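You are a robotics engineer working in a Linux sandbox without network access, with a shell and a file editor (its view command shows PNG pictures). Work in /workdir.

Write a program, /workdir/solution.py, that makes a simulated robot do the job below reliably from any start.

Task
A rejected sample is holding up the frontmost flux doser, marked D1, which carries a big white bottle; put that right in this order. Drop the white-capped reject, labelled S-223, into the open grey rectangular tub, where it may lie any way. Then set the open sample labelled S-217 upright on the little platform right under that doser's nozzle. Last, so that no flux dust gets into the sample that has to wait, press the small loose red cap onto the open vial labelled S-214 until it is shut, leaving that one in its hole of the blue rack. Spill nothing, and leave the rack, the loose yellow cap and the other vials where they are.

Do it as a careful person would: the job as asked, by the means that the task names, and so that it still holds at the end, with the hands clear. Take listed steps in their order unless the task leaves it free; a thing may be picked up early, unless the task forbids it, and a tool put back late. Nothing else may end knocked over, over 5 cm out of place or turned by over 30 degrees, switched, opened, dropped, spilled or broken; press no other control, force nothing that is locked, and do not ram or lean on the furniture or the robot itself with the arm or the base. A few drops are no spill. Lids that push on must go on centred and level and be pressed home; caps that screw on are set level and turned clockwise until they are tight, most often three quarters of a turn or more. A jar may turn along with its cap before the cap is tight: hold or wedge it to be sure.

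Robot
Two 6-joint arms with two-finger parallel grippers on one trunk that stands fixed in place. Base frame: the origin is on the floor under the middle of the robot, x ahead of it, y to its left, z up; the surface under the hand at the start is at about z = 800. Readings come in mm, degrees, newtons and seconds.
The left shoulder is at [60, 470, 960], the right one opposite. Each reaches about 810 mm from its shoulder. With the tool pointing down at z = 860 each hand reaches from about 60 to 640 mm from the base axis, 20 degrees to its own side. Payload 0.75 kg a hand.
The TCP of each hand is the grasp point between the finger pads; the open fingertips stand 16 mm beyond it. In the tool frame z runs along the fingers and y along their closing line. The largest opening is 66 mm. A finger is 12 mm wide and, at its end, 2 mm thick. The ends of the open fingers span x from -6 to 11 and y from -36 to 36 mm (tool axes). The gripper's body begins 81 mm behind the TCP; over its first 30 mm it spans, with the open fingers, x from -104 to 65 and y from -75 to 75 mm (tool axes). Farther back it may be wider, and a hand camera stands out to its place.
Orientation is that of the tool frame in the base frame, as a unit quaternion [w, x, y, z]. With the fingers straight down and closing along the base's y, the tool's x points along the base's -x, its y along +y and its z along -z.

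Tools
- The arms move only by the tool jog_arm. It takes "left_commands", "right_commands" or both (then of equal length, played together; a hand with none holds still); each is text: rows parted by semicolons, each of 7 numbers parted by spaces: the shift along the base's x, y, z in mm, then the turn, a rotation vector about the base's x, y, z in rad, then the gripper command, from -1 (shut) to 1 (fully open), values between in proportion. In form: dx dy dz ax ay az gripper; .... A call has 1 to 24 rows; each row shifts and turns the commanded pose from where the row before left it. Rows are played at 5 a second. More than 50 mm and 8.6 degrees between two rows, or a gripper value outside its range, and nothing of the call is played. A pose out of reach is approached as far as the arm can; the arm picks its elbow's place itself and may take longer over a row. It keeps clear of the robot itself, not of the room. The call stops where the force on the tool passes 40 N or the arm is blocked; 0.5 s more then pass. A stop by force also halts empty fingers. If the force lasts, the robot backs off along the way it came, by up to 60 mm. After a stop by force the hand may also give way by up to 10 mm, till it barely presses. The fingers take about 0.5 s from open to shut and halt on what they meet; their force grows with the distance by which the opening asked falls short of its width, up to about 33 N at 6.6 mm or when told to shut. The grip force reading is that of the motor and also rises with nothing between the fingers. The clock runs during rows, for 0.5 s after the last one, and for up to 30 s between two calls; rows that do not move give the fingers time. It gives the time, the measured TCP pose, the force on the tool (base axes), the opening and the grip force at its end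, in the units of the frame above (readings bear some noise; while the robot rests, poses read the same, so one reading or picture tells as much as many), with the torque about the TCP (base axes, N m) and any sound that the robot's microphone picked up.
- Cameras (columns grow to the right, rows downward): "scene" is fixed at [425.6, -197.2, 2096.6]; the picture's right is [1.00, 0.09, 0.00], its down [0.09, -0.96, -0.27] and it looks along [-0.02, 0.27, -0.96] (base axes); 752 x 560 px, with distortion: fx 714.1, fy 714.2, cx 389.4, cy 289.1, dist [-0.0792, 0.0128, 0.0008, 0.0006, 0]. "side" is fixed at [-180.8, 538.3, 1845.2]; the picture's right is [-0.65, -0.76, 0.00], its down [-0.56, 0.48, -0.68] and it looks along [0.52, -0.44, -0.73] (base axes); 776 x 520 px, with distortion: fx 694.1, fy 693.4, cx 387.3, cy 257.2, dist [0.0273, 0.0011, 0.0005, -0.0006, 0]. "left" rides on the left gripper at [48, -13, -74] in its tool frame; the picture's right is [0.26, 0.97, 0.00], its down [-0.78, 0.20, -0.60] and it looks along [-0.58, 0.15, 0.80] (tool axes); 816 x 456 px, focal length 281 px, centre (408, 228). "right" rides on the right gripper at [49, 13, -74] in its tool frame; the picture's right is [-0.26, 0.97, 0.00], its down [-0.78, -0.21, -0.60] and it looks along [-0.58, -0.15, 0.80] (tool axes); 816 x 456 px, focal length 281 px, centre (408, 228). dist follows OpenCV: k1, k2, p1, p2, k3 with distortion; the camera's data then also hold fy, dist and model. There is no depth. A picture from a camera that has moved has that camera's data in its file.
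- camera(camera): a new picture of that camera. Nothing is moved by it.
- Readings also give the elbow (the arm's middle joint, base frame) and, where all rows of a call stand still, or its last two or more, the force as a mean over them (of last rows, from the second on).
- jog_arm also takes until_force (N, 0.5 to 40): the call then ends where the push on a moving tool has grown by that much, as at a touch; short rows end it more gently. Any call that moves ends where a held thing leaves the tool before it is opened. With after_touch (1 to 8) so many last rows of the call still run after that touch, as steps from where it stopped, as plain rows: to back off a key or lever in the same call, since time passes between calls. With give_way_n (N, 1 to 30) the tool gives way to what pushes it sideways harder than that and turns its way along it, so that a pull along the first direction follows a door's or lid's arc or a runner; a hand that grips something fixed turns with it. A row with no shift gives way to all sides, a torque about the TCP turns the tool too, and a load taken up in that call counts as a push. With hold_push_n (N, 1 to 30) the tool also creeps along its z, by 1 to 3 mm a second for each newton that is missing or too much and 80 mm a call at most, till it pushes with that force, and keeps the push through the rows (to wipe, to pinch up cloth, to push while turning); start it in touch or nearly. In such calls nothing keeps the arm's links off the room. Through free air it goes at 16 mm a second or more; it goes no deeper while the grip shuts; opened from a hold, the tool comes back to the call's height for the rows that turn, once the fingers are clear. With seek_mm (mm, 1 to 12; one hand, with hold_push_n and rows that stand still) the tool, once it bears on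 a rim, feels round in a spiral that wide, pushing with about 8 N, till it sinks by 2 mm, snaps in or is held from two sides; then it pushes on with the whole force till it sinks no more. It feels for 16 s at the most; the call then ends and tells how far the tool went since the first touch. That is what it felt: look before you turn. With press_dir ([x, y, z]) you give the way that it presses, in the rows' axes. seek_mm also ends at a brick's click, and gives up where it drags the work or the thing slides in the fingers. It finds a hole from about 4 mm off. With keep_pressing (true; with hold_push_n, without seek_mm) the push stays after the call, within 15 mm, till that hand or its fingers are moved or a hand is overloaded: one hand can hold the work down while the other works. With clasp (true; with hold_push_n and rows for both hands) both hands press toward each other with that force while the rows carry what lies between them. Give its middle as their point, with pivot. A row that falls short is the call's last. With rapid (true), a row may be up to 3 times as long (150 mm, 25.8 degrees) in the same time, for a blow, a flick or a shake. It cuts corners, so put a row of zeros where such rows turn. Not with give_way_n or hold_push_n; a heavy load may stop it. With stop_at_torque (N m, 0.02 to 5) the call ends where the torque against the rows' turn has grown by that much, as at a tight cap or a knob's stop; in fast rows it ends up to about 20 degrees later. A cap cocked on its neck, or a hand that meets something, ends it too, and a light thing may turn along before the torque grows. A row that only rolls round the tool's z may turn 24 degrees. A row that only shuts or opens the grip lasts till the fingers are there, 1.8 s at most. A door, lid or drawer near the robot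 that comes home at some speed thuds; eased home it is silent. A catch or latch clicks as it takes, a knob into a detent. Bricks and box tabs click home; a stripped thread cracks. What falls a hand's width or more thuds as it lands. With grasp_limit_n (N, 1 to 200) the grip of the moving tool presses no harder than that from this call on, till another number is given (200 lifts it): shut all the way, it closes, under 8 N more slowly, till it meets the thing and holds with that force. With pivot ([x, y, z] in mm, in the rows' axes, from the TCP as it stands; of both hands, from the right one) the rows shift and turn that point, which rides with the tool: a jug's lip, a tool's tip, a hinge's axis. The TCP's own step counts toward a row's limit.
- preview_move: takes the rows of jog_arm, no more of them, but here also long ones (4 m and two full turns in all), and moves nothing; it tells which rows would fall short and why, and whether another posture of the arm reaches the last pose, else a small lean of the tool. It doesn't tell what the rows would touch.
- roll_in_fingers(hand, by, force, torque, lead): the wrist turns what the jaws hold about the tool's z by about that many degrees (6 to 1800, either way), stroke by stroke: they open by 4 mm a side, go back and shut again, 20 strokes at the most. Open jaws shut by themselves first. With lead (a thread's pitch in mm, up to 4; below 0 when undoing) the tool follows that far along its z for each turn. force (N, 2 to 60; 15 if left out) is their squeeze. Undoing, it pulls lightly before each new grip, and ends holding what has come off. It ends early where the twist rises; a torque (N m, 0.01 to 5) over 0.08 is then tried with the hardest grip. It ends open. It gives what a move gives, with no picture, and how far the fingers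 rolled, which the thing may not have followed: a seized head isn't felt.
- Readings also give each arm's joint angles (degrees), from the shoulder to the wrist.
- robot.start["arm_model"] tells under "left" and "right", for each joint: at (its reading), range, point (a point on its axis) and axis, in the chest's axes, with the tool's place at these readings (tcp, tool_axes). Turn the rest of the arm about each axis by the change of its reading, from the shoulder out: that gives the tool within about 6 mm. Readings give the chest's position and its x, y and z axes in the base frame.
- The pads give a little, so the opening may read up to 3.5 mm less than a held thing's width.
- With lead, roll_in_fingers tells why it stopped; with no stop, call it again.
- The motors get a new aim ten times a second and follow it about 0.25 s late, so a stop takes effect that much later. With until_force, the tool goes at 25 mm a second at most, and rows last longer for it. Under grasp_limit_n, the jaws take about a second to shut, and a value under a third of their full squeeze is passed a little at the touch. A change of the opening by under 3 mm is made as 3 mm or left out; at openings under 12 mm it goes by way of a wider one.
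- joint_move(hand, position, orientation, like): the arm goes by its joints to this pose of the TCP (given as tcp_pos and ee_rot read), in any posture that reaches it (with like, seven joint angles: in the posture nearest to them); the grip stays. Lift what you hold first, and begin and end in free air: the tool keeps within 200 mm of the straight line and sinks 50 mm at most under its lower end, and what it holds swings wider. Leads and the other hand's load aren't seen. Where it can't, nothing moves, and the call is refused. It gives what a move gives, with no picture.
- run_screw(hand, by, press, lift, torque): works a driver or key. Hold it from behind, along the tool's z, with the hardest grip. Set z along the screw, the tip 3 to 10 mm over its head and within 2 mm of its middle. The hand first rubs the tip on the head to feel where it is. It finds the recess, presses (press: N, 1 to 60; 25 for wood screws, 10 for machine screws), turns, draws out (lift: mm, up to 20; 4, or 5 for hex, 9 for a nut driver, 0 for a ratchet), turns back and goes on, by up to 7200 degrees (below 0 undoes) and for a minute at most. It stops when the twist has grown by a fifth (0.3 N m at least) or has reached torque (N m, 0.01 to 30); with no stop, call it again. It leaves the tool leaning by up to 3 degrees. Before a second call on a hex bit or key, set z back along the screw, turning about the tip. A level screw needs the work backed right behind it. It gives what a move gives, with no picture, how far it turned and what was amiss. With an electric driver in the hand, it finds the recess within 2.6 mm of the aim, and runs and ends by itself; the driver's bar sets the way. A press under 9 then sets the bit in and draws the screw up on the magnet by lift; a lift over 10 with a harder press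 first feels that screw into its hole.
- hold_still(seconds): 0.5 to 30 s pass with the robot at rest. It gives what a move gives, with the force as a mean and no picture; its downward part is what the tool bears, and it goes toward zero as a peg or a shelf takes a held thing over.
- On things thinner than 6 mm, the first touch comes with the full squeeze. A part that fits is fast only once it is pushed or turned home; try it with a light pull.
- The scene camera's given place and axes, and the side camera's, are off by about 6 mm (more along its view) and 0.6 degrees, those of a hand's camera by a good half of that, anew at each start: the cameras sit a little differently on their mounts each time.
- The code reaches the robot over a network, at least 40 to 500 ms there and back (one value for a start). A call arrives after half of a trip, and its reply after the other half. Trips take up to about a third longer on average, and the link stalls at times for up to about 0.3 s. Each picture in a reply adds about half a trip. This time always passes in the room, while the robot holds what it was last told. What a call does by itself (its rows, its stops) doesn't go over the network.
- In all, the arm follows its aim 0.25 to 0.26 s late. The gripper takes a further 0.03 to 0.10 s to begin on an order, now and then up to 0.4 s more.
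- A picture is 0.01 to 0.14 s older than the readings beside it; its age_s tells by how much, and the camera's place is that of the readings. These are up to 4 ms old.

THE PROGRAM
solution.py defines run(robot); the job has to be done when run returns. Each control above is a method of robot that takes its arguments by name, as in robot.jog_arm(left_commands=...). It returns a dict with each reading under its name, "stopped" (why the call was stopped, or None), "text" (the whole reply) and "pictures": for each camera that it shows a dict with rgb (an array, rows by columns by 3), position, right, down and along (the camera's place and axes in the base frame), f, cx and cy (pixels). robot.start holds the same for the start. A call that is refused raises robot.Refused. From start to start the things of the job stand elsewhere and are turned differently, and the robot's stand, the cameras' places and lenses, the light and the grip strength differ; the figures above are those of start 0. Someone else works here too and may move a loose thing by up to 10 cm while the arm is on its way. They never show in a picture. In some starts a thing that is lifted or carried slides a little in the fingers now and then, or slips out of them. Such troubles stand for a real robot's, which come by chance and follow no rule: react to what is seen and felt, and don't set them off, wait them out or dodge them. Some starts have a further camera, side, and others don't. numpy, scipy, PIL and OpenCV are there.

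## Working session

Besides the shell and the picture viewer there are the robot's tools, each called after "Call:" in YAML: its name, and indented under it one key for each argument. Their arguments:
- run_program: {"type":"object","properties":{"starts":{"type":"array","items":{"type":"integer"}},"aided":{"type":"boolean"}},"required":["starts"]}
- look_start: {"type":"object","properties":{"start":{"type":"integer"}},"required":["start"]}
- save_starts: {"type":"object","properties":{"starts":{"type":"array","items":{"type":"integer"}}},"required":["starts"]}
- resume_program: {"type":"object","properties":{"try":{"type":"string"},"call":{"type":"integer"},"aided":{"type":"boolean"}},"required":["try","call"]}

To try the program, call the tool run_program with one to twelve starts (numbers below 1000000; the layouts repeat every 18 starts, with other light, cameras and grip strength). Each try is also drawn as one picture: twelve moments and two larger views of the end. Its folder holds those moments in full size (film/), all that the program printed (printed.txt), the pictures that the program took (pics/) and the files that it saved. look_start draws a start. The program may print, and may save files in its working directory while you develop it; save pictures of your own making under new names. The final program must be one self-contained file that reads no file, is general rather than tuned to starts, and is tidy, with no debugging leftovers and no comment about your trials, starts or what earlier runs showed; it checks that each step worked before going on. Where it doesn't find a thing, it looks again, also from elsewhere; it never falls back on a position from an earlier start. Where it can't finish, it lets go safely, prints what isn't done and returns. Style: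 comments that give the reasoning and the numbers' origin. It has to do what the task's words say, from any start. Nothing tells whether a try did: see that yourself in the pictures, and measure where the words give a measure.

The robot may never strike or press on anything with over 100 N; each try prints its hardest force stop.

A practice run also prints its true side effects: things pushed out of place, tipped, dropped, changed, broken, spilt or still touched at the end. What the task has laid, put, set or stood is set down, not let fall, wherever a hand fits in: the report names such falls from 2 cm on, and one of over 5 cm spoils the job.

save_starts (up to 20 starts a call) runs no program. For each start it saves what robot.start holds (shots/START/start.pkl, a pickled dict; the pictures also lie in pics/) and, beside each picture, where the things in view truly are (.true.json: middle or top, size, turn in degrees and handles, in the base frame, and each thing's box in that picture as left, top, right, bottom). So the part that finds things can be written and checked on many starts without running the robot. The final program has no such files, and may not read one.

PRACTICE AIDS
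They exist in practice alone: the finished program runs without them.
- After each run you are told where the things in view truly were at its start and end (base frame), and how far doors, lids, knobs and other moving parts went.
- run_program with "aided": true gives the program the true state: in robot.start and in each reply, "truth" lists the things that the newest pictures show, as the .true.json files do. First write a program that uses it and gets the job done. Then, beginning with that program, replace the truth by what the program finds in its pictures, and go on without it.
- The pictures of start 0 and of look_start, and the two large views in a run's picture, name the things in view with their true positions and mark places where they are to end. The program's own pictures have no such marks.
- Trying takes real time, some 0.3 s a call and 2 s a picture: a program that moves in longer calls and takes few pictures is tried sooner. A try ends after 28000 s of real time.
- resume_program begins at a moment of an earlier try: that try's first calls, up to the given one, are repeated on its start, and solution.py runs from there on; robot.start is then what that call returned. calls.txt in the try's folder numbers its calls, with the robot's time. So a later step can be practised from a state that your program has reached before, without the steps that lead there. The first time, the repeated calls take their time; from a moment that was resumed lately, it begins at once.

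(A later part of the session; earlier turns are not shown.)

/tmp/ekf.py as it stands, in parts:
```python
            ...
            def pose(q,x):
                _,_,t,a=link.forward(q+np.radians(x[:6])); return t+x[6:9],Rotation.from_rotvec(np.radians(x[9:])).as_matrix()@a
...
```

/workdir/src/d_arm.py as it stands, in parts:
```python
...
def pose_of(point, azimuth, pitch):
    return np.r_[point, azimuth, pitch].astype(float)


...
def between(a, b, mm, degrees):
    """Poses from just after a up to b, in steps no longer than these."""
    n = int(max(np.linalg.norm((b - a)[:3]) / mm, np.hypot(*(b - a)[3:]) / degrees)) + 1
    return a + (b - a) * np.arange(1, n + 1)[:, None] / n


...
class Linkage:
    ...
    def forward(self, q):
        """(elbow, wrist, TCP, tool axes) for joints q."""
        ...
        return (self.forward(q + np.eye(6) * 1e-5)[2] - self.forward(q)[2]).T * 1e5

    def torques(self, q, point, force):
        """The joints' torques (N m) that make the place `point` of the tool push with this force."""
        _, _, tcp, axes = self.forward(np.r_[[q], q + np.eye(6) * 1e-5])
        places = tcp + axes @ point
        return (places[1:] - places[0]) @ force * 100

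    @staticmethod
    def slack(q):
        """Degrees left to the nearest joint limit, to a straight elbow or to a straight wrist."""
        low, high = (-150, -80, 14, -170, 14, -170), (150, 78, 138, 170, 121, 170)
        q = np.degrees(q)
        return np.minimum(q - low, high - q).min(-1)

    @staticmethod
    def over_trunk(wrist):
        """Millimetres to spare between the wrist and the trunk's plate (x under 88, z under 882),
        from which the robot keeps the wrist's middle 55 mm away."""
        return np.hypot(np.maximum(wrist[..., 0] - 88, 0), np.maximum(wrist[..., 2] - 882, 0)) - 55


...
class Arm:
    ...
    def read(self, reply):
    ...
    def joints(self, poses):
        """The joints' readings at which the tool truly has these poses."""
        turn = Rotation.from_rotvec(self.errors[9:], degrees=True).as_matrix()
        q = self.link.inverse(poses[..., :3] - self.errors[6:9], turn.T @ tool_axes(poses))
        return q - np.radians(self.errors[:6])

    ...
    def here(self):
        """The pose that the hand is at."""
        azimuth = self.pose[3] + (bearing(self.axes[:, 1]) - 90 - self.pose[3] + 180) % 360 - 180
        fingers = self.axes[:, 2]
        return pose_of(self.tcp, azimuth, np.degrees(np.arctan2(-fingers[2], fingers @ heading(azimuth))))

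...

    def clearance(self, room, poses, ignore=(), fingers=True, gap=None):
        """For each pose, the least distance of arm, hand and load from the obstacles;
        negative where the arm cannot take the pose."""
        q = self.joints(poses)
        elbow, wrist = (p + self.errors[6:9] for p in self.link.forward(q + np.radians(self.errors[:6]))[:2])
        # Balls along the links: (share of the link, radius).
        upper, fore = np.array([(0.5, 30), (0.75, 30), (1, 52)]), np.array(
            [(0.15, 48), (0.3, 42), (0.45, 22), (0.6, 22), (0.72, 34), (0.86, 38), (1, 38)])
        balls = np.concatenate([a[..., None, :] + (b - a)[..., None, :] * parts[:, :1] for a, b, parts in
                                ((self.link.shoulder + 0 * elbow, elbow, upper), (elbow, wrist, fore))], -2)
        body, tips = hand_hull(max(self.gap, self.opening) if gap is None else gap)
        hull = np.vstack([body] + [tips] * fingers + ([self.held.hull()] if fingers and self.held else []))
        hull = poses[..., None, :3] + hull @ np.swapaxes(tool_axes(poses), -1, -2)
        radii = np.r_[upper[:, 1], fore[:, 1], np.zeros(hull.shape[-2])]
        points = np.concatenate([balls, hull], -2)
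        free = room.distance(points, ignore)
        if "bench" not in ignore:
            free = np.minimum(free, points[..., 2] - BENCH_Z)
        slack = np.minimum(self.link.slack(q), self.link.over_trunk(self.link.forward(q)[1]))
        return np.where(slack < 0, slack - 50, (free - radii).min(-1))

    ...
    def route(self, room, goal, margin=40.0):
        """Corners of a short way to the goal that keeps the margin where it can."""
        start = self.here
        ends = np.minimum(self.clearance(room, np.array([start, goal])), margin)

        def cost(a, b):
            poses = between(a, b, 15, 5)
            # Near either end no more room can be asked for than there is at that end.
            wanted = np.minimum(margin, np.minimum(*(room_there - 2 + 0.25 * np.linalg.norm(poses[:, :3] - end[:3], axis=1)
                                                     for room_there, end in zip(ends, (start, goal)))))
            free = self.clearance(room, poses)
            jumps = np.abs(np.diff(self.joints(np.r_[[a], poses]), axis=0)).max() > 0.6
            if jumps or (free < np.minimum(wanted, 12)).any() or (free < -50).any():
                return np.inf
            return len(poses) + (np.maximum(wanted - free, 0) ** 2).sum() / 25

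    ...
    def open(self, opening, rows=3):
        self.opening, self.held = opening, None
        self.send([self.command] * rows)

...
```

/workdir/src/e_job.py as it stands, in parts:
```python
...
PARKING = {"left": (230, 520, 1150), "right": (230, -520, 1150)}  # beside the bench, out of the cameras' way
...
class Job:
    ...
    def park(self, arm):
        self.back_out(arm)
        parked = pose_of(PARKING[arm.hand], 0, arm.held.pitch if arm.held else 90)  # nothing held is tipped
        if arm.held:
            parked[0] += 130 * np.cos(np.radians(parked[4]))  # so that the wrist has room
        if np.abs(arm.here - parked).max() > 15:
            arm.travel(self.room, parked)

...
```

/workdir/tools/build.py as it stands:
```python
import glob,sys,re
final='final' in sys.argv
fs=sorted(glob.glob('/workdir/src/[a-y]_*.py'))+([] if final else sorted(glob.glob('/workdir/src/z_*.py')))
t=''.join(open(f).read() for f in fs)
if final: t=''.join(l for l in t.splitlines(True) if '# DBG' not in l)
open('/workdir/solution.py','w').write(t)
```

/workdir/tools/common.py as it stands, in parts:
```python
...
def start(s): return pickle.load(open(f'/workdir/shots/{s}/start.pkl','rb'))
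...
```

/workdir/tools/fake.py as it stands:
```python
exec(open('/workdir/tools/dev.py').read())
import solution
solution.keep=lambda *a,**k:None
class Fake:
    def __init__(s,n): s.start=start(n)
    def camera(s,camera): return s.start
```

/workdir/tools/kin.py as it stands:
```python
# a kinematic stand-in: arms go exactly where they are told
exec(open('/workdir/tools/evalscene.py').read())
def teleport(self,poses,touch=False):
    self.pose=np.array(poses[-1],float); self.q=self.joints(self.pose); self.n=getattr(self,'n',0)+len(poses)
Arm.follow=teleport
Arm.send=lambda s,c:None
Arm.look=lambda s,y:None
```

```bash
cd /workdir && cat src/b_see.py
```

```text
# ---------------------------------------------------------------------------
# Pictures, and outlines that are fitted to them
# ---------------------------------------------------------------------------
class Picture:
    def __init__(self, data):
        self.rgb = np.asarray(data["rgb"])
        self.pos = np.array(data["position"], float)
        u, _, v = np.linalg.svd(np.c_[data["right"], data["down"], data["along"]])
        self.axes = u @ v
        self.focal = np.array([data["f"], data.get("fy", data["f"])], float)
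        self.centre = np.array([data["cx"], data["cy"]], float)
        self.dist = np.array(data.get("dist", np.zeros(5)), float)
        soft = cv2.GaussianBlur(self.rgb.astype(np.float32), (0, 0), 0.7)
        r, g, b = np.moveaxis(soft, 2, 0)
        # Logarithms and ratios do not change with the exposure. The added
        # constants keep the grain of nearly black parts from looking like edges.
        self.layers = {
            "grey": np.log(soft.mean(2) + 25),
            "red": (r - np.maximum(g, b)) / (r + 30),
            "green": (g - np.maximum(r, b)) / (g + 30),
            "blue": (b - np.maximum(r, g)) / (b + 30),
            "yellow": (np.minimum(r, g) - b) / (np.maximum(r, g) + 30),
        }

    def project(self, points):
        c = (np.asarray(points) - self.pos) @ self.axes
        xy = c[..., :2] / np.maximum(c[..., 2:], 1.0)
        if self.dist.any():
            k1, k2, p1, p2, k3 = self.dist
            x, y = np.clip(xy[..., 0], -1.2, 1.2), np.clip(xy[..., 1], -1.2, 1.2)
            rr = x * x + y * y
            k = 1 + rr * (k1 + rr * (k2 + rr * k3))
            xy = np.stack([x * k + 2 * p1 * x * y + p2 * (rr + 2 * x * x),
                           y * k + 2 * p2 * x * y + p1 * (rr + 2 * y * y)], -1)
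        return xy * self.focal + self.centre

    def rays(self, pixels):
        xy = (np.asarray(pixels, float).reshape(-1, 1, 2) - self.centre) / self.focal
        xy = cv2.undistortPoints(xy, np.eye(3), self.dist)[:, 0]
        return np.c_[xy, np.ones(len(xy))] @ self.axes.T

    def on_plane(self, pixels, z):
        rays = self.rays(pixels)
        return self.pos + rays * ((z - self.pos[2]) / np.minimum(rays[:, 2:], -1e-3))

    def mm_per_pixel(self, point):
        return float(np.linalg.norm(point - self.pos) / self.focal[0])

    def sample(self, layer, pixels):
        """Values of a layer at these pixels; NaN outside the picture."""
        flat = np.asarray(pixels, np.float32).reshape(-1, 2)
        n = len(flat)
        flat = np.pad(flat, ((0, -n % 1024), (0, 0))).reshape(-1, 1024, 2)  # remap limits a side's length
        out = cv2.remap(self.layers[layer], flat, None, cv2.INTER_LINEAR, borderValue=np.nan)
        return out.ravel()[:n].reshape(np.shape(pixels)[:-1])

    def blobs(self, layer, least, z):
        """(middle, diameter) of each patch of a colour, taken to lie level at height z."""
        mask = (self.layers[layer] > least).astype(np.uint8)
        found = []
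        for contour in cv2.findContours(mask, cv2.RETR_EXTERNAL, cv2.CHAIN_APPROX_NONE)[0]:
            if len(contour) < 10:
                continue
            hull = self.on_plane(cv2.convexHull(contour), z)
            m = cv2.moments(hull[:, :2].astype(np.float32))
            if m["m00"] > 20:
                middle = np.array([m["m10"] / m["m00"], m["m01"] / m["m00"], z])
                found.append((middle, 2 * np.sqrt(m["m00"] / np.pi) + self.mm_per_pixel(middle)))
        return found

    def true_turn(self, bench_yaw):
        """The turn that takes the camera's axes as read to its true ones, or None.

        Nearly all straight edges of the machine run along the bench's three axes, so
        the plane through the camera and such an edge contains one of those axes.
        """
        grey = np.sqrt(cv2.cvtColor(self.rgb, cv2.COLOR_RGB2GRAY) / 255.0)
        lines = cv2.createLineSegmentDetector().detect((grey * 255).astype(np.uint8))[0]
        if lines is None:
            return None
        lines = lines[:, 0]
        length = np.linalg.norm(lines[:, 2:] - lines[:, :2], axis=1)
        lines, length = lines[length > 18], length[length > 18]
        if len(lines) < 20:
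            return None
        bench = about(2, np.radians(bench_yaw))
        normals = np.cross(self.rays(lines[:, :2]), self.rays(lines[:, 2:])) @ bench
        normals /= np.linalg.norm(normals, axis=1, keepdims=True)
        noise = np.hypot(0.45 / length, 0.002)  # half a pixel over the edge's length
        steps = np.radians(span(7.5, 1.25))
        turns = Rotation.from_rotvec(grid(steps, steps, steps)).as_matrix()
        misfit = np.abs(turns @ normals.T).min(1)
        votes = np.exp(-0.5 * (misfit / np.hypot(noise, 0.012)) ** 2) @ np.minimum(length, 80)
        turn = turns[votes.argmax()]
        for slack in (0.012, 0.008, 0.004, 0.002, 0, 0):
            n = normals @ turn.T
            axis = np.abs(n).argmin(1)
            error, slope = n[np.arange(len(n)), axis], np.cross(n, np.eye(3)[axis])
            sigma = np.hypot(noise, slack)
            weighted = slope.T / (sigma * (1 + (error / sigma / 1.5) ** 2)) ** 2
            information = weighted @ slope + np.eye(3) * 400
            turn = Rotation.from_rotvec(-np.linalg.solve(information, weighted @ error)).as_matrix() @ turn
        if np.sqrt(np.diag(np.linalg.inv(information))).max() > np.radians(0.6):
            return None
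        return bench @ turn @ bench.T


# Kinds of edge: brighter inside than outside, a thin bright line, or a step either way.
STEP, RIDGE, EITHER = 0, 1, 2


class Outline:
    """Points on a thing's edges, from its origin, each with the direction out of the thing."""

    def __init__(self, layer="grey", full=0.25):
        self.layer, self.full = layer, full  # full: the contrast of a clear edge
        self.points, self.along, self.out = np.zeros((3, 0, 3))
        self.kind, self.turn = np.zeros(0, int), np.eye(3)

    def add(self, points, along, out, kind):
        self.points = np.r_[self.points, points]
        self.along = np.r_[self.along, np.broadcast_to(along, points.shape)]
        self.out = np.r_[self.out, np.broadcast_to(out, points.shape)]
        self.kind = np.r_[self.kind, np.full(len(points), kind)]
        return self

    def line(self, a, b, out, n, kind=STEP):
        a, b = np.array(a, float), np.array(b, float)
        points = a + (b - a) * (np.arange(n)[:, None] + 0.5) / n
        return self.add(points, (b - a) / np.linalg.norm(b - a), out, kind)

    def arc(self, radius, z, n, kind=STEP, middle=0.0, half=180.0, out=None):
        angles = middle + half * ((np.arange(n) + 0.5) * 2 / n - 1)
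        radial = heading(angles)
        return self.add(radial * radius + UP * z, heading(angles + 90), radial if out is None else out, kind)

    def flanks(self, radius, z0, z1, n, eye, kind=STEP):
        """Both sides of an upright cylinder as seen from eye (given from the origin)."""
        half = np.degrees(np.arccos(min(radius / max(np.hypot(eye[0], eye[1]), 1e-6), 1)))
        for out in heading(bearing(eye) + np.array([-half, half])):
            self.line(out * radius + UP * z0, out * radius + UP * z1, out, n, kind)
        return self

    def drum(self, radius, z0, z1, n, eye):
        """The silhouette of an upright cylinder as seen from above."""
        level = max(np.hypot(eye[0], eye[1]), radius)
        half = np.degrees(np.arccos(radius / level))
        self.arc(radius, z1, round(n * (1 - half / 180)), STEP, bearing(eye) + 180, 180 - half)
        return self.arc(radius, z0, round(n * half / 180), STEP, bearing(eye), half)

    def band(self, r0, r1, z0, z1, n, eye):
        """Both edges of a ring of that section: at each point, the two corners that stand out."""
        angles = np.arange(n) * 360 / n
        radial = heading(angles)
        middle = radial * (r0 + r1) / 2 + UP * (z0 + z1) / 2
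        view = middle - eye
        outward, upward = -view[:, 2:], (view * radial).sum(1, keepdims=True)
        corner = radial * np.sign(outward) * (r1 - r0) / 2 + UP * np.sign(upward) * (z1 - z0) / 2
        out = (radial * outward + UP * upward) / np.hypot(outward, upward)
        for side in (-1, 1):
            self.add(middle + side * corner, heading(angles + 90), side * out, STEP)
        return self

    def turned(self, turn):
        self.points, self.along, self.out = (v @ turn.T for v in (self.points, self.along, self.out))
        self.turn = turn @ self.turn
        return self

    def pixels(self, picture, place):
        """The points in the picture, and the unit normals there that point outward."""
        points = self.points + place
        uv = picture.project(points)
        tangent = picture.project(points + self.along * 0.2) - uv
        normal = tangent[:, ::-1] * [1, -1]
        normal /= np.linalg.norm(normal, axis=1, keepdims=True) + 1e-12
        outward = ((picture.project(points + self.out * 0.2) - uv) * normal).sum(1, keepdims=True)
        return uv, np.where(outward < 0, -normal, normal)

    def response(self, picture, uv, normal, width):
        """Edge contrast at the pixels uv (..., points, 2), sampled width pixels to each side."""
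        inner = picture.sample(self.layer, uv - normal * width)
        outer = picture.sample(self.layer, uv + normal * width)
        value = np.where(self.kind == EITHER, np.abs(inner - outer), inner - outer)
        if (self.kind == RIDGE).any():
            ridge = 2 * picture.sample(self.layer, uv) - inner - outer - np.abs(inner - outer) / 2
            value = np.where(self.kind == RIDGE, ridge, value)
        return np.nan_to_num(value) / self.full

    def scores(self, picture, places, width=1.8):
        """For each place, the share of the outline that the picture shows there."""
        normal = self.pixels(picture, places.mean(0))[1]
        parts = []
        for chunk in np.array_split(places, len(places) // 4000 + 1):
            uv = picture.project(chunk[:, None] + self.points)
            parts.append(np.clip(self.response(picture, uv, normal, width), -0.5, 1).mean(1))
        return np.concatenate(parts)

    def refine(self, picture, place, free=np.eye(3), spins=(), reach=(4, 3, 2, 1.5), width=1.5):
        """Shift the outline along the free directions, and turn it about the spins, onto the
        nearest edges. Returns the share of its points that then lie on an edge, and its place."""
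        place, spins = np.array(place, float), np.radians(np.reshape(spins, (-1, 3)))
        for pixels in reach:
            uv, normal = self.pixels(picture, place)
            offsets = span(pixels, 0.25)
            value = self.response(picture, uv + offsets[:, None, None] * normal, normal, width)
            best = (value * (1 - 0.3 * (offsets[:, None] / pixels) ** 2)).argmax(0)
            near = np.abs(offsets[:, None] - offsets[best]) <= 0.75
            best = np.where(near, value, -np.inf).argmax(0)
            error, strength = offsets[best], np.clip(value[best, np.arange(len(best))], 0, 1)
            moves = [*free, *(np.cross(spin, self.points) for spin in spins)]  # of 1 mm or 1 degree
            slope = np.stack([((picture.project(self.points + place + d) - uv) * normal).sum(1) for d in moves], 1)
            step = np.zeros(len(moves))
            for scale in (pixels, pixels / 2, 0.8, 0.6):
                weighted = slope.T * strength / (1 + ((error - slope @ step) / scale) ** 2) ** 2
                step = np.linalg.solve(weighted @ slope + np.eye(len(moves)) * 0.02, weighted @ error)
            place += step[:len(free)] @ free
            self.turned(Rotation.from_rotvec(step[len(free):] @ spins).as_matrix())
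        return float(np.mean(strength * (np.abs(error - slope @ step) < 1.2))), place


def peaks(places, scores, spacing, count):
    """The best places that lie at least spacing apart, as (score, place)."""
    found, scores = [], scores.copy()
    for _ in range(count):
        k = scores.argmax()
        found.append((float(scores[k]), places[k]))
        scores[np.linalg.norm(places[:, :2] - places[k, :2], axis=1) < spacing] = -1
    return found


def locate(picture, outline_from, guess, reach, rise=None):
    """(share of the outline seen, origin) of a thing within reach of the guess, and within
    rise of its height. outline_from(eye) gives its outline as seen from there."""
    outline = outline_from(picture.pos - guess)
    view = guess + outline.points.mean(0) - picture.pos
    distance = np.linalg.norm(view)
    across = heading(bearing(view) + 90)
    frame = np.array([view / distance, across, np.cross(view / distance, across)])
    step = max(2 * distance / picture.focal[0], reach / 40)
    shifts = grid(span(reach, min(0.02 * distance, reach)), span(reach, step), span(reach, step)) @ frame
    places = guess + shifts[np.abs(shifts[:, 2]) <= (rise or reach)]
    fits = []
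    for _, place in peaks(places, outline.scores(picture, places), 0.02 * distance, 4):
        for _ in range(2):
            share, place = outline_from(picture.pos - place).refine(picture, place)
        fits.append((share, place))
    return max(fits, key=lambda fit: fit[0])


def locate_leaning(picture, outline_from, guess, reach, expected, axis, lean):
    """Like locate, for a thing that may be turned from the expected turn about that axis, by up
    to `lean` degrees. Also returns the turn that takes it from upright to how it is."""
    def leaning(turn):
        return lambda eye: outline_from(turn.T @ eye).turned(turn)

    fits = []
    for turn in Rotation.from_rotvec(np.radians(span(lean, 5))[:, None] * axis).as_matrix() @ expected:
        share, place = locate(picture, leaning(turn), guess, reach)
        for _ in range(2):
            outline = leaning(turn)(picture.pos - place)
            share, place = outline.refine(picture, place, spins=axis)
            turn = outline.turn
        fits.append((share, place, turn))
    return max(fits, key=lambda fit: fit[0])
```

```bash
cd /workdir && cat src/c_find.py; cat tools/evalscene.py tools/dev.py tools/sh.sh
```

```text
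# ---------------------------------------------------------------------------
# Finding the things
# ---------------------------------------------------------------------------
# The machine's own frame has its origin on the floor under D1's nozzle, x away from the
# operator, y to the left. Its fixed parts were measured by triangulation from many views.
# Marks on the control panel: (colour, x, y, z, diameter).
PANEL_MARKS = [("yellow", -96.5, -389.8, 851.0, 59.0), ("red", -96.2, -389.8, 878.0, 38.0),
               ("red", -97.7, -108.9, 856.0, 36.0), ("green", -177.2, -297.3, 856.6, 21.0),
               ("blue", -177.3, -345.6, 856.8, 21.0)]
# Boxes round the fixed parts: (x0, x1, y0, y1, bottom, top).
FIXED_BOXES = {
    "panel": (-222, -56, -428, -70, 800, 853),
    "reset box": (-222, -150, -72, -15, 800, 853),
    "knobs": (-205, -72, -412, -22, 800, 884),
    "mixer foot": (-262, -160, 45, 175, 800, 811),
    "mixer column": (-262, -182, 66, 160, 800, 1100),
    "mixer plate": (-267, -178, 55, 170, 1090, 1108),
    "mixer head": (-272, -192, 69, 150, 1108, 1260),
    "mixer clamp": (-285, -192, 125, 235, 1108, 1290),
    "dust hood": (-275, -178, 80, 470, 1290, 1700),
    "jars": (-176, -116, -825, -680, 800, 866),
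    "doser column": (30, 190, 40, 130, 800, 1500),
    "platform": (-29, 25, -28, 75, 975, 1012),
    "barrel": (-22, 22, -22, 22, 1132, 1235),  # it is round: three boxes make up its section
    "barrel front": (-29, 29, -12, 12, 1132, 1235),
    "barrel side": (-12, 12, -29, 29, 1132, 1235),
    "doser block": (-38, 38, -38, 60, 1232, 1300),
    "bottle": (-75, 75, -75, 75, 1300, 1650),
    "second doser": (75, 160, -40, 75, 975, 1650),
    "hood": (-70, 1200, -1500, 600, 1480, 1900),
}
# The hand has to pass these by a few millimetres; the pitch of its grasp sees to that.
DOSER_PARTS = ("platform", "barrel", "barrel front", "barrel side", "doser block", "bottle")


class Machine:
    """Where the machine stands in the robot's frame."""

    def __init__(self, origin, yaw):
        self.origin, self.yaw = at_height(origin, 0), yaw
        self.turn = about(2, np.radians(yaw))

    def to_world(self, points):
        return np.asarray(points, float) @ self.turn.T + self.origin

    def to_own(self, points):
        return (np.asarray(points, float) - self.origin) @ self.turn

    def free_bench(self, places, margin):
        """Which places lie on the bench in front of or beside the panel and the mixer."""
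        x, y, _ = self.to_own(places).T
        free = (x > -520) & (x < -40) & (y > -850) & (y < 150)
        for x0, x1, y0, y1, bottom, _ in FIXED_BOXES.values():
            if bottom == BENCH_Z:
                free &= (x < x0 - margin) | (x > x1 + margin) | (y < y0 - margin) | (y > y1 + margin)
        return free

    def bench_places(self, step, height, margin):
        """A grid of places at this height over the free bench."""
        places = self.to_world(grid(np.arange(-520, -40, step), np.arange(-850, 150, step), [BENCH_Z + height]))
        return places[self.free_bench(places, margin)]

    def adopt(self, picture):
        """Correct a camera's place by the panel, if it shows, so that all cameras agree."""
        seen = find_machine(picture)
        if seen:
            picture.pos = self.to_world(seen.to_own(picture.pos))
            picture.axes = self.turn @ seen.turn.T @ picture.axes
        return picture


def find_machine(picture):
    """Lay the pattern of the panel's coloured marks over the picture's coloured patches."""
    seen = [[p for p, d in picture.blobs(colour, 0.28, z) if 0.7 * size < d < 1.35 * size]
            for colour, _, _, z, size in PANEL_MARKS]
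    model = np.array([complex(x, y) for _, x, y, _, _ in PANEL_MARKS])
    marks = [(k, complex(p[0], p[1])) for k, patches in enumerate(seen) for p in patches]
    best = []
    for i, a in marks:
        for j, b in marks:
            wanted = model[j] - model[i]
            if i >= j or abs(wanted) < 80 or abs(abs(b - a) - abs(wanted)) > 8:
                continue
            turn = np.exp(1j * np.angle((b - a) / wanted))
            agree = {k: p for k, p in marks if abs(a + (model[k] - model[i]) * turn - p) < 8}
            if len(agree) > len(best) and turn.real > 0:
                best = list(agree.items())
    if len(best) < 4:
        return None
    own, found = model[[k for k, _ in best]], np.array([p for _, p in best])
    yaw = np.angle(np.vdot(own - own.mean(), found - found.mean()))
    origin = found.mean() - own.mean() * np.exp(1j * yaw)
    return Machine((origin.real, origin.imag), float(np.degrees(yaw)))


def far_rim_outline(n=32):
    """From afar an open vial's rim shows as a thin bright ring."""
    return Outline(full=0.3).arc(VIAL_R - 0.2, 0, n, RIDGE)


def rim_outline(eye):
    """From near by it is a white band, 1.35 mm wide and 2.3 mm high. The origin is the middle of its top."""
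    return Outline(full=0.25).band(14.85, 16.2, -2.3, 0, 36, eye)


def far_tub_outline(yaw):
    """From afar the tub's rim is a thin line that is lighter than the tub's inside."""
    outline = Outline(full=0.2)
    for side in range(4):
        out, along = heading(yaw + 90 * side), heading(yaw + 90 * side + 90)
        far, half = (TUB_L / 2, TUB_W / 2)[::1 if side % 2 == 0 else -1]
        outline.line(out * (far - 1.2) - along * (half - 6), out * (far - 1.2) + along * (half - 6), out, 9, RIDGE)
    return outline


def tub_outline(eye, yaw):
    """From near by: the rim's inner edge, where the shade begins, and the silhouette. The wall is 3 mm thick."""
    outline = Outline(full=0.2)
    for side in range(4):
        out, along = heading(yaw + 90 * side), heading(yaw + 90 * side + 90)
        far, half = (TUB_L / 2, TUB_W / 2)[::1 if side % 2 == 0 else -1]
        end = along * (half - 7)
        outline.line(out * (far - 3) - end, out * (far - 3) + end, -out, 9)
        edge = out * far - UP * TUB_H * (eye @ out > far)
        outline.line(edge - end, edge + end, out, 7, EITHER)
    return outline


def tub_shade(picture, middle, yaw):
    """(expected, seen) brightness, from the rim's, of points in the opening of a tub that stood here.
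    The deeper the wall that shows at a point, the darker it is; the floor is darkest."""
    turn, half = about(2, np.radians(yaw)), np.array([TUB_L, TUB_W]) / 2 - 3
    points = grid(*(np.linspace(4 - h, h - 4, 10) for h in half), [0])
    rays = points - (picture.pos - middle) @ turn
    slopes = rays[:, :2] / -rays[:, 2:]
    depth = np.minimum(((np.sign(slopes) * half - points[:, :2]) / slopes).min(1), TUB_H)
    rim = picture.sample("grey", picture.project(middle + far_tub_outline(yaw).points))
    grey = picture.sample("grey", picture.project(middle + points @ turn.T))
    return np.r_[-1.2 * np.sqrt(depth / TUB_H), 0 * rim], np.r_[grey, rim] - np.median(rim)


def tub_likeness(picture, middle, yaw, filled):
    """How well the shade fits (-1 to 1). Unlike the rim's edges it does not depend on what lies behind."""
    expected, seen = tub_shade(picture, middle, yaw)
    use = np.argsort(seen - expected)[:int(len(seen) * (0.75 if filled else 1))]  # a vial inside is brighter
    return float(np.nan_to_num(np.corrcoef(expected[use], seen[use])[0, 1]))


def tub_is_filled(picture, middle, yaw):
    """Whether something light shows deep in the tub. The reject fills a sixth or more of the dark part."""
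    expected, seen = tub_shade(picture, middle, yaw)
    lighter = (seen - expected)[expected < -0.7]
    return len(lighter) > 15 and np.mean(lighter > np.percentile(lighter, 15) + 0.75) > 0.05


def find_tub(picture, places, filled):
    """(score, middle of the opening, yaw) of the tub among these places at its rim's height."""
    # Its inside is in deep shade: try the rim only where something dark shows in the opening.
    shade = picture.sample("grey", picture.project(places[:, None] + grid(span(20, 20), span(20, 20), [0])))
    places = places[np.sort(shade, axis=1)[:, 1] < np.nanmedian(shade) - 0.3]
    if len(places) == 0:
        return 0.0, None, 0.0
    width = max(1.6, 3.5 / picture.mm_per_pixel(places.mean(0)))

    def candidates(near, yaws, count):
        return [((rim + 2 * tub_likeness(picture, place, yaw, filled)) / 3, place, float(yaw)) for yaw in yaws
                for rim, place in peaks(near, far_tub_outline(yaw).scores(picture, near, width), 30, count)]

    coarse = sorted(candidates(places, range(0, 180, 5), 4), key=lambda fit: -fit[0])[:4]
    return max((fit for _, place, yaw in coarse for fit in
                candidates(place + grid(span(3, 1), span(3, 1), [0]), yaw + span(3, 1.5), 1)), key=lambda fit: fit[0])


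def find_rims(picture, places, count):
    """(score, middle) of the likeliest rims of open vials among these places."""
    width = max(1.8, 2.5 / picture.mm_per_pixel(places.mean(0)))
    found = []
    for _, place in peaks(places, far_rim_outline(16).scores(picture, places, width), 15, 3 * count):
        near = place + grid(span(2, 0.5), span(2, 0.5), [0])
        found.append(peaks(near, far_rim_outline().scores(picture, near, width), 1, 1)[0])
    return sorted(found, key=lambda f: -f[0])[:count]


def find_rack(picture, machine):
    """(middle of its top, yaw of its long side) of the blue patch on the bench that has the rack's
    size, or None. One end of it may lie outside the picture."""
    mask = (picture.layers["blue"] > 0.22).astype(np.uint8)
    for contour in cv2.findContours(mask, cv2.RETR_EXTERNAL, cv2.CHAIN_APPROX_SIMPLE)[0]:
        if cv2.contourArea(contour) < 500:
            continue
        top = picture.on_plane(contour, BENCH_Z + RACK_H)
        middle, (length, width), yaw = cv2.minAreaRect(top[:, :2].astype(np.float32))
        middle = at_height(middle, BENCH_Z + RACK_H)
        if abs(length - RACK_W) < abs(width - RACK_W):
            length, width, yaw = width, length, yaw + 90
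        cut = ((contour[:, 0] == 0) | (contour[:, 0] == np.array(mask.shape[::-1]) - 1)).any(1)
        if cut.any() and RACK_PITCH < length < RACK_L:
            middle += heading(yaw) * np.sign((top[cut].mean(0) - middle) @ heading(yaw)) * (RACK_L - length) / 2
            length = RACK_L
        # Seen at a slant, its sides add to the patch.
        if -10 < length - RACK_L < 35 and -10 < width - RACK_W < 35 and machine.free_bench(middle[None], 20)[0]:
            return middle, yaw
    return None


def rack_holes(yaw):
    """The holes' middles, from the rack's."""
    return grid([-1.5, -0.5, 0.5, 1.5], [-0.5, 0.5], [0]) * RACK_PITCH @ about(2, np.radians(yaw)).T


def rims_outline(eye, middles):
    """Several rims at once, with their middles at these places from the origin."""
    outline = Outline(full=0.25)
    for middle in middles:
        ring = rim_outline(eye - middle)
        outline.add(ring.points + middle, ring.along, ring.out, STEP)
    return outline


def cap_outline(eye, colour="red"):
    """A cap's silhouette, from the middle of its top."""
    return Outline(colour, full=0.3).drum(CAP_R, -CAP_H, 0, 48, eye)


def find_caps(picture, colour, z):
    """The middles of the small round caps of this colour whose tops are at this height, the clearest first."""
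    found = []
    for middle, size in picture.blobs(colour, 0.28, z):
        # Blur makes a bright patch on a dark ground look some 6 mm wider.
        if abs(size - 2 * CAP_R - 6) < 8:
            near = middle + grid(span(4, 0.5), span(4, 0.5), [0])
            scores = cap_outline(picture.pos - middle, colour).scores(picture, near, 2.5)
            found.append((scores.max(), near[scores > scores.max() - 0.02].mean(0)))
    return [middle for score, middle in sorted(found, key=lambda f: -f[0]) if score > 0.7]


def white_cap_outline(eye, top=0.0):
    """The reject's cap seen from the side, from the middle of its top (or from that far under it)."""
    near = bearing(eye)
    outline = Outline(full=0.25).flanks(CAP_R, top - CAP_H + 1.5, top - 1, 4, eye)
    return outline.arc(CAP_R, top, 14, STEP, near, 65, UP).arc(CAP_R, top - CAP_H, 14, STEP, near, 55, -UP)


def doser_outline(eye, with_reject=False):
    """The doser's round parts about its axis, as a hand camera sees them from beside the cup.

    The cup is 48 mm wide and has a 36.6 mm bore; two chamfers meet in a ridge on top.
    """
    near = bearing(eye)
    outline = white_cap_outline(eye, SEAT_Z + VIAL_H + CAP_LID) if with_reject else Outline(full=0.25)
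    outline.flanks(24.1, SEAT_Z - 3, CUP_TOP - 5, 10, eye)
    for side in (-1, 1):
        outline.arc(21.2, CUP_TOP, 5, STEP, near + side * 125, 10)
    if eye[2] - CUP_TOP > 0.17 * np.hypot(eye[0], eye[1]):  # only from there on the shady bore shows
        outline.arc(21.2, CUP_TOP, 12, STEP, near, 45, heading(near + 180))
        outline.arc(18.3, CUP_TOP - 2.2, 22, STEP, near + 180, 85, -UP)
    outline.flanks(5.7, NOZZLE_TIP + 2, NOZZLE_TIP + 21, 8, eye, EITHER).arc(5.7, NOZZLE_TIP, 5, STEP, near, 50, -UP)
    return outline.flanks(30, 1142, 1177, 6, eye, EITHER).arc(30, 1135.4, 12, STEP, near, 65, -UP)


def finger_outline(gap):
    """The edges of both fingertips that the hand's own camera sees, in tool axes."""
    outline = Outline(full=0.2)
    for side in (-1, 1):
        for a, b, out, n in (((8.4, 3.8, 15), (14, 15, -12), (1, 0, 0), 12), ((6.9, 0, 16), (-0.1, 0, 16), (0, 0, 1), 6),
                             ((-1.6, 0, 14), (-15.9, 4, -25), (-1, 0, 0), 14)):
            outline.line(*((x, side * (gap / 2 + y), z) for x, y, z in (a, b)), out, n, EITHER)
    return outline
exec(open('/workdir/tools/fake.py').read())
solution.note=lambda *a:None
ns=sorted(int(os.path.basename(d)) for d in glob.glob('/workdir/shots/*'))
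def cam(n,c): return Picture(start(n)['pictures'][c])
def tr(n,name): return [np.array(t['centre']) for t in truth(n) if t['name']==name]
import sys,time,glob,pickle,os; sys.path.insert(0,'/workdir/tools'); sys.path.insert(0,'/workdir')
from common import *
from solution import *
def kept(f):
    d=pickle.load(open(f,'rb')); d['rgb']=cv2.imdecode(d['jpg'],1); return Picture(d),d
def shown(p,gamma=.7): return ((p.rgb[...,::-1]/255.)**gamma*255).astype(np.uint8).copy()
def draw(p,items,k=1,box=None,gamma=.7):
    im=shown(p,gamma); x0=y0=0
    if box: x0,y0,x1,y1=box; im=im[y0:y1,x0:x1]
    im=cv2.resize(im,None,fx=k,fy=k,interpolation=cv2.INTER_CUBIC)
    for j,pts in enumerate(items):
        for u in p.project(pts).reshape(-1,2):
            c=((u-[x0,y0]+.5)*k-.5)
            if np.abs(c).max()<5000: cv2.circle(im,tuple((c*16).astype(int)),16,[(0,0,255),(255,0,255),(0,255,255),(255,128,0)][j%4],-1,cv2.LINE_AA,4)
    return im
def last(n=1): return sorted(glob.glob('/workdir/runs/*'))[-n]
python3 /workdir/tools/log.py "$1" "${2:-turn|fix|fing|trim|picture|follow|  press}" | sed "s/'vial cap', //g; s/'sample vial', //g; s/'rejected sample vial', //g; s/'reject tub', //g; s/\.0,/,/g; s/\.0\]/]/g" | cut -c1-${3:-150}
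```

```bash
mkdir -p /tmp/w && cd /tmp/w && cat > t1.py <<'E'
exec(open('/workdir/tools/kin.py').read())
j=Job(Fake(13445))
print(j.machine.origin,j.machine.yaw)
for a in (j.left,j.right):
    print(a.here, a.pose, np.degrees(a.q), a.read_joints, a.clearance(j.room,np.array([a.here, pose_of(PARKING[a.hand],0,90)])))
try:
    j.park(j.left); print('l'); j.park(j.right)
except Exception as e: print('EXC',e)
E
python3 t1.py; cat /workdir/runs/027_start13445/notes.txt; cat /workdir/runs/027_start13445/calls.txt | cut -c1-200
```

```text
[719.6 222.8   0. ] -0.020211327203032866
[ 300.6  470.  1158.2   -0.    90.5] [ 300.6  470.  1158.2   -0.    90. ] [ -0.   -7.9  79.5   0.1 108.9  -0. ] [0.1, -19.2, 0.0, 90.8, -0.1, 108.8, 0.0] [27.1 68. ]
[ 250.7 -146.7 1208.8    0.    90.2] [ 250.7 -146.7 1208.8    0.    90. ] [ 59.5  25.6  29.3  -0.  125.6  59.5] [59.5, 14.2, 0.0, 40.7, 0.0, 125.5, 59.5] [-54.  68.]
l
EXC the right arm finds no free way
  0     fingers left 0.82 [-6.6  3.6  4.3]
  0     fingers right 0.98 [ 3.9 -0.2 -9.3]
  4     follow left [ 230.  520. 1150.    0.   90.] err [ 1.  -0.5  0.5] F [9.4 0.4 7.5] gap 66.10
1 1.6 s joint_move
2 2.4 s joint_move
3 4.4 s jog_arm
```

View /workdir/shots/13445/pics/000_scene.png

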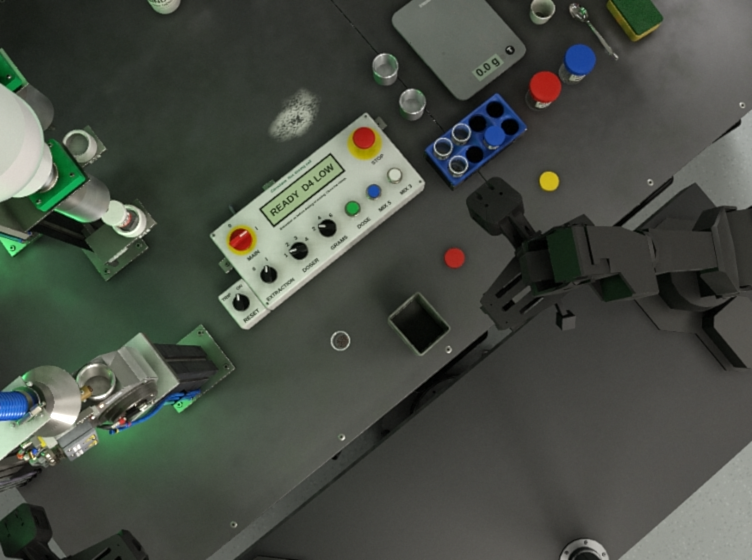

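```bash
cd /workdir && python3 - <<'E'
import re
p='src/d_arm.py'; s=open(p).read()
s=s.replace('''    @staticmethod
    def slack(q):
        """Degrees left to the nearest joint limit, to a straight elbow or to a straight wrist."""
        low, high = (-150, -80, 14, -170, 14, -170), (150, 78, 138, 170, 121, 170)
        q = np.degrees(q)
        return np.minimum(q - low, high - q).min(-1)

    @staticmethod
    def over_trunk(wrist):
        """Millimetres to spare between the wrist and the trunk's plate (x under 88, z under 882),
        from which the robot keeps the wrist's middle 55 mm away."""
        return np.hypot(np.maximum(wrist[..., 0] - 88, 0), np.maximum(wrist[..., 2] - 882, 0)) - 55
''','''    def slack(self, q):
        """Degrees left to the nearest joint limit, to a straight elbow or to a straight wrist; or,
        if they are fewer, the millimetres to spare over the trunk's plate (x under 88, z under 882),
        from which the robot keeps the wrist's middle 55 mm away."""
        low, high = (-150, -80, 14, -170, 14, -170), (150, 78, 138, 170, 121, 170)
        over_trunk = np.linalg.norm(np.maximum(self.forward(q)[1][..., ::2] - [88, 882], 0), axis=-1) - 55
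        return np.minimum(np.minimum(np.degrees(q) - low, high - np.degrees(q)).min(-1), over_trunk)
''')
s=s.replace('''    def clearance(self, room, poses, ignore=(), fingers=True, gap=None):
        """For each pose, the least distance of arm, hand and load from the obstacles;
        negative where the arm cannot take the pose."""''','''    def clearance(self, room, poses, ignore=(), fingers=True, gap=None, leeway=0.0):
        """For each pose, the least distance of arm, hand and load from the obstacles;
        under -50 where the pose lies beyond the arm's limits by more than the leeway."""''')
s=s.replace('''        slack = np.minimum(self.link.slack(q), self.link.over_trunk(self.link.forward(q)[1]))
''','''        slack = self.link.slack(q) + leeway
''')
s=s.replace('''        start = self.here
        ends = np.minimum(self.clearance(room, np.array([start, goal])), margin)
''','''        start = self.here
        leeway = max(1 - self.link.slack(self.joints(start)), 0)  # the arm may stand beyond the limits of the plans
        ends = np.minimum(self.clearance(room, np.array([start, goal]), leeway=leeway), margin)
''')
s=s.replace('''            free = self.clearance(room, poses)
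            jumps''','''            free = self.clearance(room, poses, leeway=leeway)
            jumps''')
open(p,'w').write(s)
E
python3 tools/build.py; cd /tmp/w; cat > t2.py <<'E'
exec(open('/workdir/tools/kin.py').read())
print(start(0)['arm_model']['left']['range'])
import collections
for n in ns:
    j=Job(Fake(n))
    if j.machine is None: print(n,'no machine'); continue
    out=[]
    for a in (j.left,j.right):
        c=a.clearance(j.room,a.here[None],leeway=30)[0]; sl=a.link.slack(a.q); h=a.here
        t=time.time()
        try:
            r=a.route(j.room,pose_of(PARKING[a.hand],0,90)); 
            P=np.concatenate([between(x,y,10,4) for x,y in zip([h]+r[:-1],r)])
            m=a.clearance(j.room,P,leeway=30).min()
        except Exception as e: r=[];m=-999
        if c<25 or sl<3 or m<20 or len(r)>2: out.append('%s %s c%.0f sl%.0f n%d min%.0f %.1fs'%(a.hand,h.round(),c,sl,len(r),m,time.time()-t))
    if out: print(n,n%18,out)
E
python3 t2.py 2>&1 | tail -40
```

```text
1028 2 ['left [ 179.  712. 1203.    0.   91.] c68 sl2 n1 min68 0.0s']
1030 4 ['left [ 300.  470. 1158.   -0.   90.] c21 sl12 n1 min29 0.0s', 'right [ 301. -187. 1209.    0.   90.] c68 sl-4 n1 min68 0.0s']
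1037 11 ['left [ 227.  677. 1210.   -0.   90.] c68 sl3 n1 min68 0.0s']
1046 2 ['left [ 180.  712. 1203.    0.   91.] c68 sl2 n1 min68 0.0s']
1048 4 ['left [ 300.  470. 1158.   -0.   90.] c12 sl12 n1 min20 0.0s']
1055 11 ['left [ 226.  677. 1207.    0.   90.] c68 sl3 n1 min68 0.0s']
1073 11 ['left [ 300.  470. 1158.    0.   90.] c22 sl12 n1 min29 0.0s']
2000 2 ['left [ 287.  305. 1210.   -0.   90.] c68 sl2 n1 min68 0.0s']
2002 4 ['left [ 300.  470. 1158.   -0.   90.] c3 sl12 n1 min11 0.0s', 'right [ 301. -188. 1209.    0.   90.] c68 sl-4 n1 min68 0.0s']
2003 5 ['left [ 301.  470. 1159.    0.   90.] c24 sl12 n1 min32 0.0s']
2004 6 ['left [ 300.  470. 1158.   -0.   90.] c16 sl12 n1 min24 0.0s']
2005 7 ['left [ 300.  470. 1158.    0.   90.] c4 sl12 n1 min12 0.0s', 'right [ 301. -189. 1210.    0.   90.] c68 sl-4 n1 min68 0.0s']
2006 8 ['left [ 300.  470. 1158.   -0.   90.] c11 sl12 n1 min19 0.0s']
2007 9 ['left [ 301.  470. 1158.    0.   90.] c17 sl12 n1 min25 0.0s']
2009 11 ['left [ 300.  470. 1158.    0.   90.] c19 sl12 n1 min27 0.0s']
2010 12 ['left [ 233.  671. 1210.    0.   90.] c68 sl2 n1 min68 0.0s']
2011 13 ['left [ 301.  470. 1158.    0.   90.] c24 sl12 n1 min32 0.0s', 'right [ 289. -206. 1209.    0.   90.] c68 sl-2 n1 min68 0.0s']
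2012 14 ['left [ 301.  470. 1158.    0.   90.] c13 sl12 n1 min21 0.0s', 'right [ 268. -232. 1210.    0.   90.] c68 sl1 n1 min68 0.0s']
2013 15 ['left [ 300.  470. 1158.    0.   90.] c17 sl12 n1 min25 0.0s']
2015 17 ['left [ 301.  470. 1158.   -0.   90.] c12 sl12 n1 min21 0.0s', 'right [ 251. -146. 1208.    0.   90.] c68 sl-4 n1 min68 0.0s']
2016 0 ['left [ 232.  673. 1209.    0.   90.] c68 sl3 n1 min68 0.0s']
2017 1 ['left [ 206.  699. 1204.    0.   91.] c68 sl2 n1 min68 0.0s']
2018 2 ['left [ 180.  713. 1225.    0.   91.] c68 sl-2 n1 min68 0.0s']
2019 3 ['left [ 300.  470. 1158.    0.   90.] c14 sl12 n1 min22 0.0s']
3020 14 ['right [ 288. -208. 1210.    0.   90.] c68 sl-1 n1 min68 0.0s']
3021 15 ['left [ 300.  470. 1158.    0.   90.] c13 sl12 n1 min21 0.0s']
3023 17 ['left [ 301.  470. 1158.   -0.   90.] c22 sl12 n1 min30 0.0s', 'right [ 285. -211. 1209.   -0.   90.] c68 sl-1 n1 min68 0.0s']
3024 0 ['left [ 230.  672. 1210.   -0.   90.] c68 sl2 n1 min68 0.0s']
3025 1 ['left [ 203.  694. 1211.    0.   90.] c68 sl2 n1 min68 0.0s']
3026 2 ['left [ 180.  712. 1203.    0.   91.] c68 sl2 n1 min68 0.0s']
3027 3 ['right [ 298. -191. 1210.    0.   90.] c68 sl-3 n1 min68 0.0s']
3029 5 ['left [ 300.  470. 1158.    0.   90.] c6 sl12 n1 min14 0.0s']
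3030 6 ['left [ 300.  470. 1159.   -0.   90.] c22 sl12 n1 min29 0.0s']
3031 7 ['left [ 300.  470. 1158.    0.   90.] c15 sl12 n1 min23 0.0s']
3032 8 ['left [ 301.  470. 1158.   -0.   90.] c20 sl12 n1 min28 0.0s']
3035 11 ['left [ 226.  676. 1207.    0.   90.] c68 sl3 n1 min68 0.0s']
3036 12 ['left [ 233.  671. 1207.    0.   90.] c68 sl3 n1 min68 0.0s']
3037 13 ['left [ 301.  470. 1158.   -0.   90.] c12 sl12 n1 min20 0.0s', 'right [ 290. -204. 1210.    0.   90.] c68 sl-2 n1 min68 0.0s']
3038 14 ['left [ 301.  470. 1158.    0.   90.] c15 sl12 n1 min23 0.0s', 'right [ 282. -214. 1210.    0.   90.] c68 sl-1 n1 min68 0.0s']
13445 17 ['right [ 251. -147. 1209.    0.   90.] c68 sl-5 n1 min68 0.0s']
```

```bash
cd /tmp/w; python3 t2.py > t2.out 2>&1; head -1 t2.out; grep -c . t2.out; grep -E "min-|no machine|n[2-9] |c-" t2.out | cut -c1-220
```

```text
[[-175.0, 175.0], [-104.0, 70.0], [0.0, 0.0], [2.0, 178.0], [-175.0, 175.0], [-105.0, 126.0], [-175.0, 175.0]]
98
```

```bash
cd /workdir; for d in runs/027_*; do echo $d $(grep -E "lifted" $d/notes.txt | sed 's/ \+/ /g' | cut -c1-70 | tr '\n' '|'); done; grep -B14 -A4 lifted runs/027_start5503/notes.txt | cut -c1-170
```

```text
runs/027_start101 37 lifted 0.89 23.37 [32. 0.3 20.5] |
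runs/027_start11230 33 lifted 0.92 16.81 [33.5 0.5 18.9] |
runs/027_start13445
runs/027_start15660 30 lifted 0.83 22.70 [31.3 -3.5 21.3] |
runs/027_start17875 28 lifted 0.86 22.04 [30.9 0.5 21.1] |
runs/027_start31090 37 lifted 0.78 25.99 [34.1 0.9 20.3] |
runs/027_start43301 30 lifted 0.81 22.58 [32.1 0.5 21.2] |
runs/027_start5503 40 lifted 0.79 15.34 [31.2 0.1 19.8] | 43 lifted 0.82 19.40 [32. -0.3 19.4] |
runs/027_start55516 30 lifted 0.89 23.63 [30.3 0.6 21.6] |
runs/027_start67731 31 lifted 0.83 25.96 [30.9 -0.2 21.6] |
runs/027_start7718 43 lifted 0.92 16.80 [34.2 -0.2 19. ] |
runs/027_start9105 31 lifted 0.78 23.64 [31.2 -0.2 21.1] |
 28   sight D1 0.92 [ 1.3  2.3 -0.1] reach 10
 28     fix [ 1.3  2.3 -0.1] errors [ -0.8  -0.1   0.1   4.    0.4   1.3  -9.  -11.9  -0.7   0.1  -0.1   0.2]
 28   in cup 1.00 [-2.3 -1.1 -0.8]
 32     follow left [ 691.8  212.9 1035.    19.9   25. ] err [ 1.3 -0.1 -2. ] F [-26.4  17.2  -4.9] gap 66.00
 32     fingers left 0.88 [-3.3 -1.5 -0.6]
 32     turn [ 0.  0. -0.]
 32   picture 4 take_reject
 32   sight D1 0.73 [0.7 0.5 0.4] reach 10
 32     fix [0.7 0.5 0.4] errors [ -0.9  -0.    0.1   4.    0.5   1.3  -9.2 -12.   -1.1   0.1  -0.1   0.1]
 40     follow left [ 692.8  212.6 1051.3   19.9   25.4] err [ 1.2 -0.3 -4.3] F [-23.9  15.6  -6. ] gap 28.30
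 40     turn [ 0.   0.  -0.1]
 40   picture 5 take_reject
 40   sight D1 0.63 [ 0.4  0.3 -0. ] reach 7
 40     fix [ 0.4  0.3 -0. ] errors [ -0.9  -0.    0.    4.    0.6   1.3  -9.4 -12.   -1.2   0.2  -0.1   0. ]
 40   lifted 0.79 15.34 [31.2  0.1 19.8] 
 43     follow left [ 693.6  212.1 1050.2   19.8   25.6] err [-0.2  0.2  1.4] F [-26.7  17.5  -5.9] gap 28.30
 43     turn [0.  0.1 0.1]
 43   picture 6 take_reject
 43   sight D1 0.69 [ 0. -0.  0.] reach 7
 43     fix [ 0. -0.  0.] errors [ -0.9  -0.    0.    4.    0.6   1.3  -9.2 -11.9  -1.3   0.1  -0.1   0. ]
 43   lifted 0.82 19.40 [32.  -0.3 19.4] 
 48     follow left [ 646.4  195.2 1051.7   20.1   25.5] err [0.2 2.3 2.4] F [ 23.8 -16.3   2.6] gap 28.30
 48 tub plan 68.00 [ 262.1  -20.7 1007.   -89.7   90. ]
 53     follow left [ 262.1  -20.7 1007.   -89.7   90. ] err [0.4 1.2 1.9] F [-11.3  25.7  -9.6] gap 28.30
 53     turn [-0.2  0.  -0.2]
```

```bash
cd /workdir; python3 - <<'E'
import glob,re,numpy as np
for d in sorted(glob.glob('runs/*')):
    try: L=[l for l in open(d+'/notes.txt') if 'survey: missing' in l]
    except: continue
    if not L: continue
    out={}
    for k in ('tub','sample','cap','waiting'):
        P=[np.array(m.group(1).split(),float) for l in L for m in [re.search(r"[\]\d e] %s \[([^\]]*)\]"%k,l)] if m]
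        if P:
            dd=max(np.linalg.norm(p-P[0]) for p in P)
            if dd>3: out[k]=round(dd)
    print(d[5:],len(L),out, end=' | ')
E
ls runs/027_start101; cat runs/027_start101/printed.txt
```

```text
016_start60 3 {} | 016_start61 4 {'sample': 113} | 016_start62 3 {} | 017_start63 1 {} | 017_start64 1 {} | 017_start65 1 {} | 017_start66 1 {} | 017_start67 1 {} | 017_start68 1 {} | 018_start73 4 {'tub': 8, 'sample': 89} | 018_start74 3 {'sample': 417} | 018_start75 3 {'sample': 459} | 018_start76 3 {'sample': 477} | 018_start77 3 {'sample': 503} | 018_start78 3 {} | 018_start80 3 {'sample': 485} | 018_start82 3 {} | 019_start18000 3 {'sample': 494} | 019_start18667 4 {'sample': 502} | 019_start19334 3 {} | 019_start20001 3 {'sample': 456} | 019_start20668 4 {'sample': 378} | 019_start21335 3 {'sample': 501} | 019_start22002 3 {} | 019_start22669 7 {'sample': 494, 'cap': 101, 'waiting': 31} | 019_start23336 2 {} | 019_start26004 7 {} | 019_start27338 6 {'sample': 399, 'cap': 143, 'waiting': 21} | 019_start28005 3 {'sample': 377} | 021_start22669 4 {'sample': 494} | 021_start26004 4 {} | 021_start27338 4 {'sample': 399} | 022_start26004 1 {} | 023_start100 3 {} | 023_start101 3 {} | 023_start102 3 {} | 023_start103 1 {} | 023_start104 1 {} | 023_start105 1 {} | 023_start106 1 {} | 023_start107 1 {} | 027_start101 4 {} | 027_start11230 4 {} | 027_start15660 4 {} | 027_start17875 5 {'sample': 85} | 027_start31090 4 {} | 027_start43301 4 {} | 027_start5503 4 {} | 027_start55516 4 {} | 027_start67731 4 {} | 027_start7718 6 {} | 027_start9105 4 {} | calls.txt
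film
film.png
k001_fixed_view.pkl
k002_view_doser.pkl
k003_take_reject.pkl
k004_take_reject.pkl
k005_take_reject.pkl
k006_drop_reject.pkl
k007_fixed_view.pkl
k008_fixed_view.pkl
k009_fixed_view.pkl
k010_take_sample.pkl
k011_take_sample.pkl
k012_seat_sample.pkl
k013_seat_sample.pkl
k014_seat_sample.pkl
k015_seat_sample.pkl
k016_seat_sample.pkl
k017_fixed_view.pkl
k018_fix_on_rack.pkl
k019_take_cap.pkl
k020_take_cap.pkl
k021_take_cap.pkl
k022_lay_cap_on.pkl
k023_lay_cap_on.pkl
k024_see_cap_on.pkl
k025_see_cap_on.pkl
notes.txt
pics
printed.txt
solution.py
Done.
```

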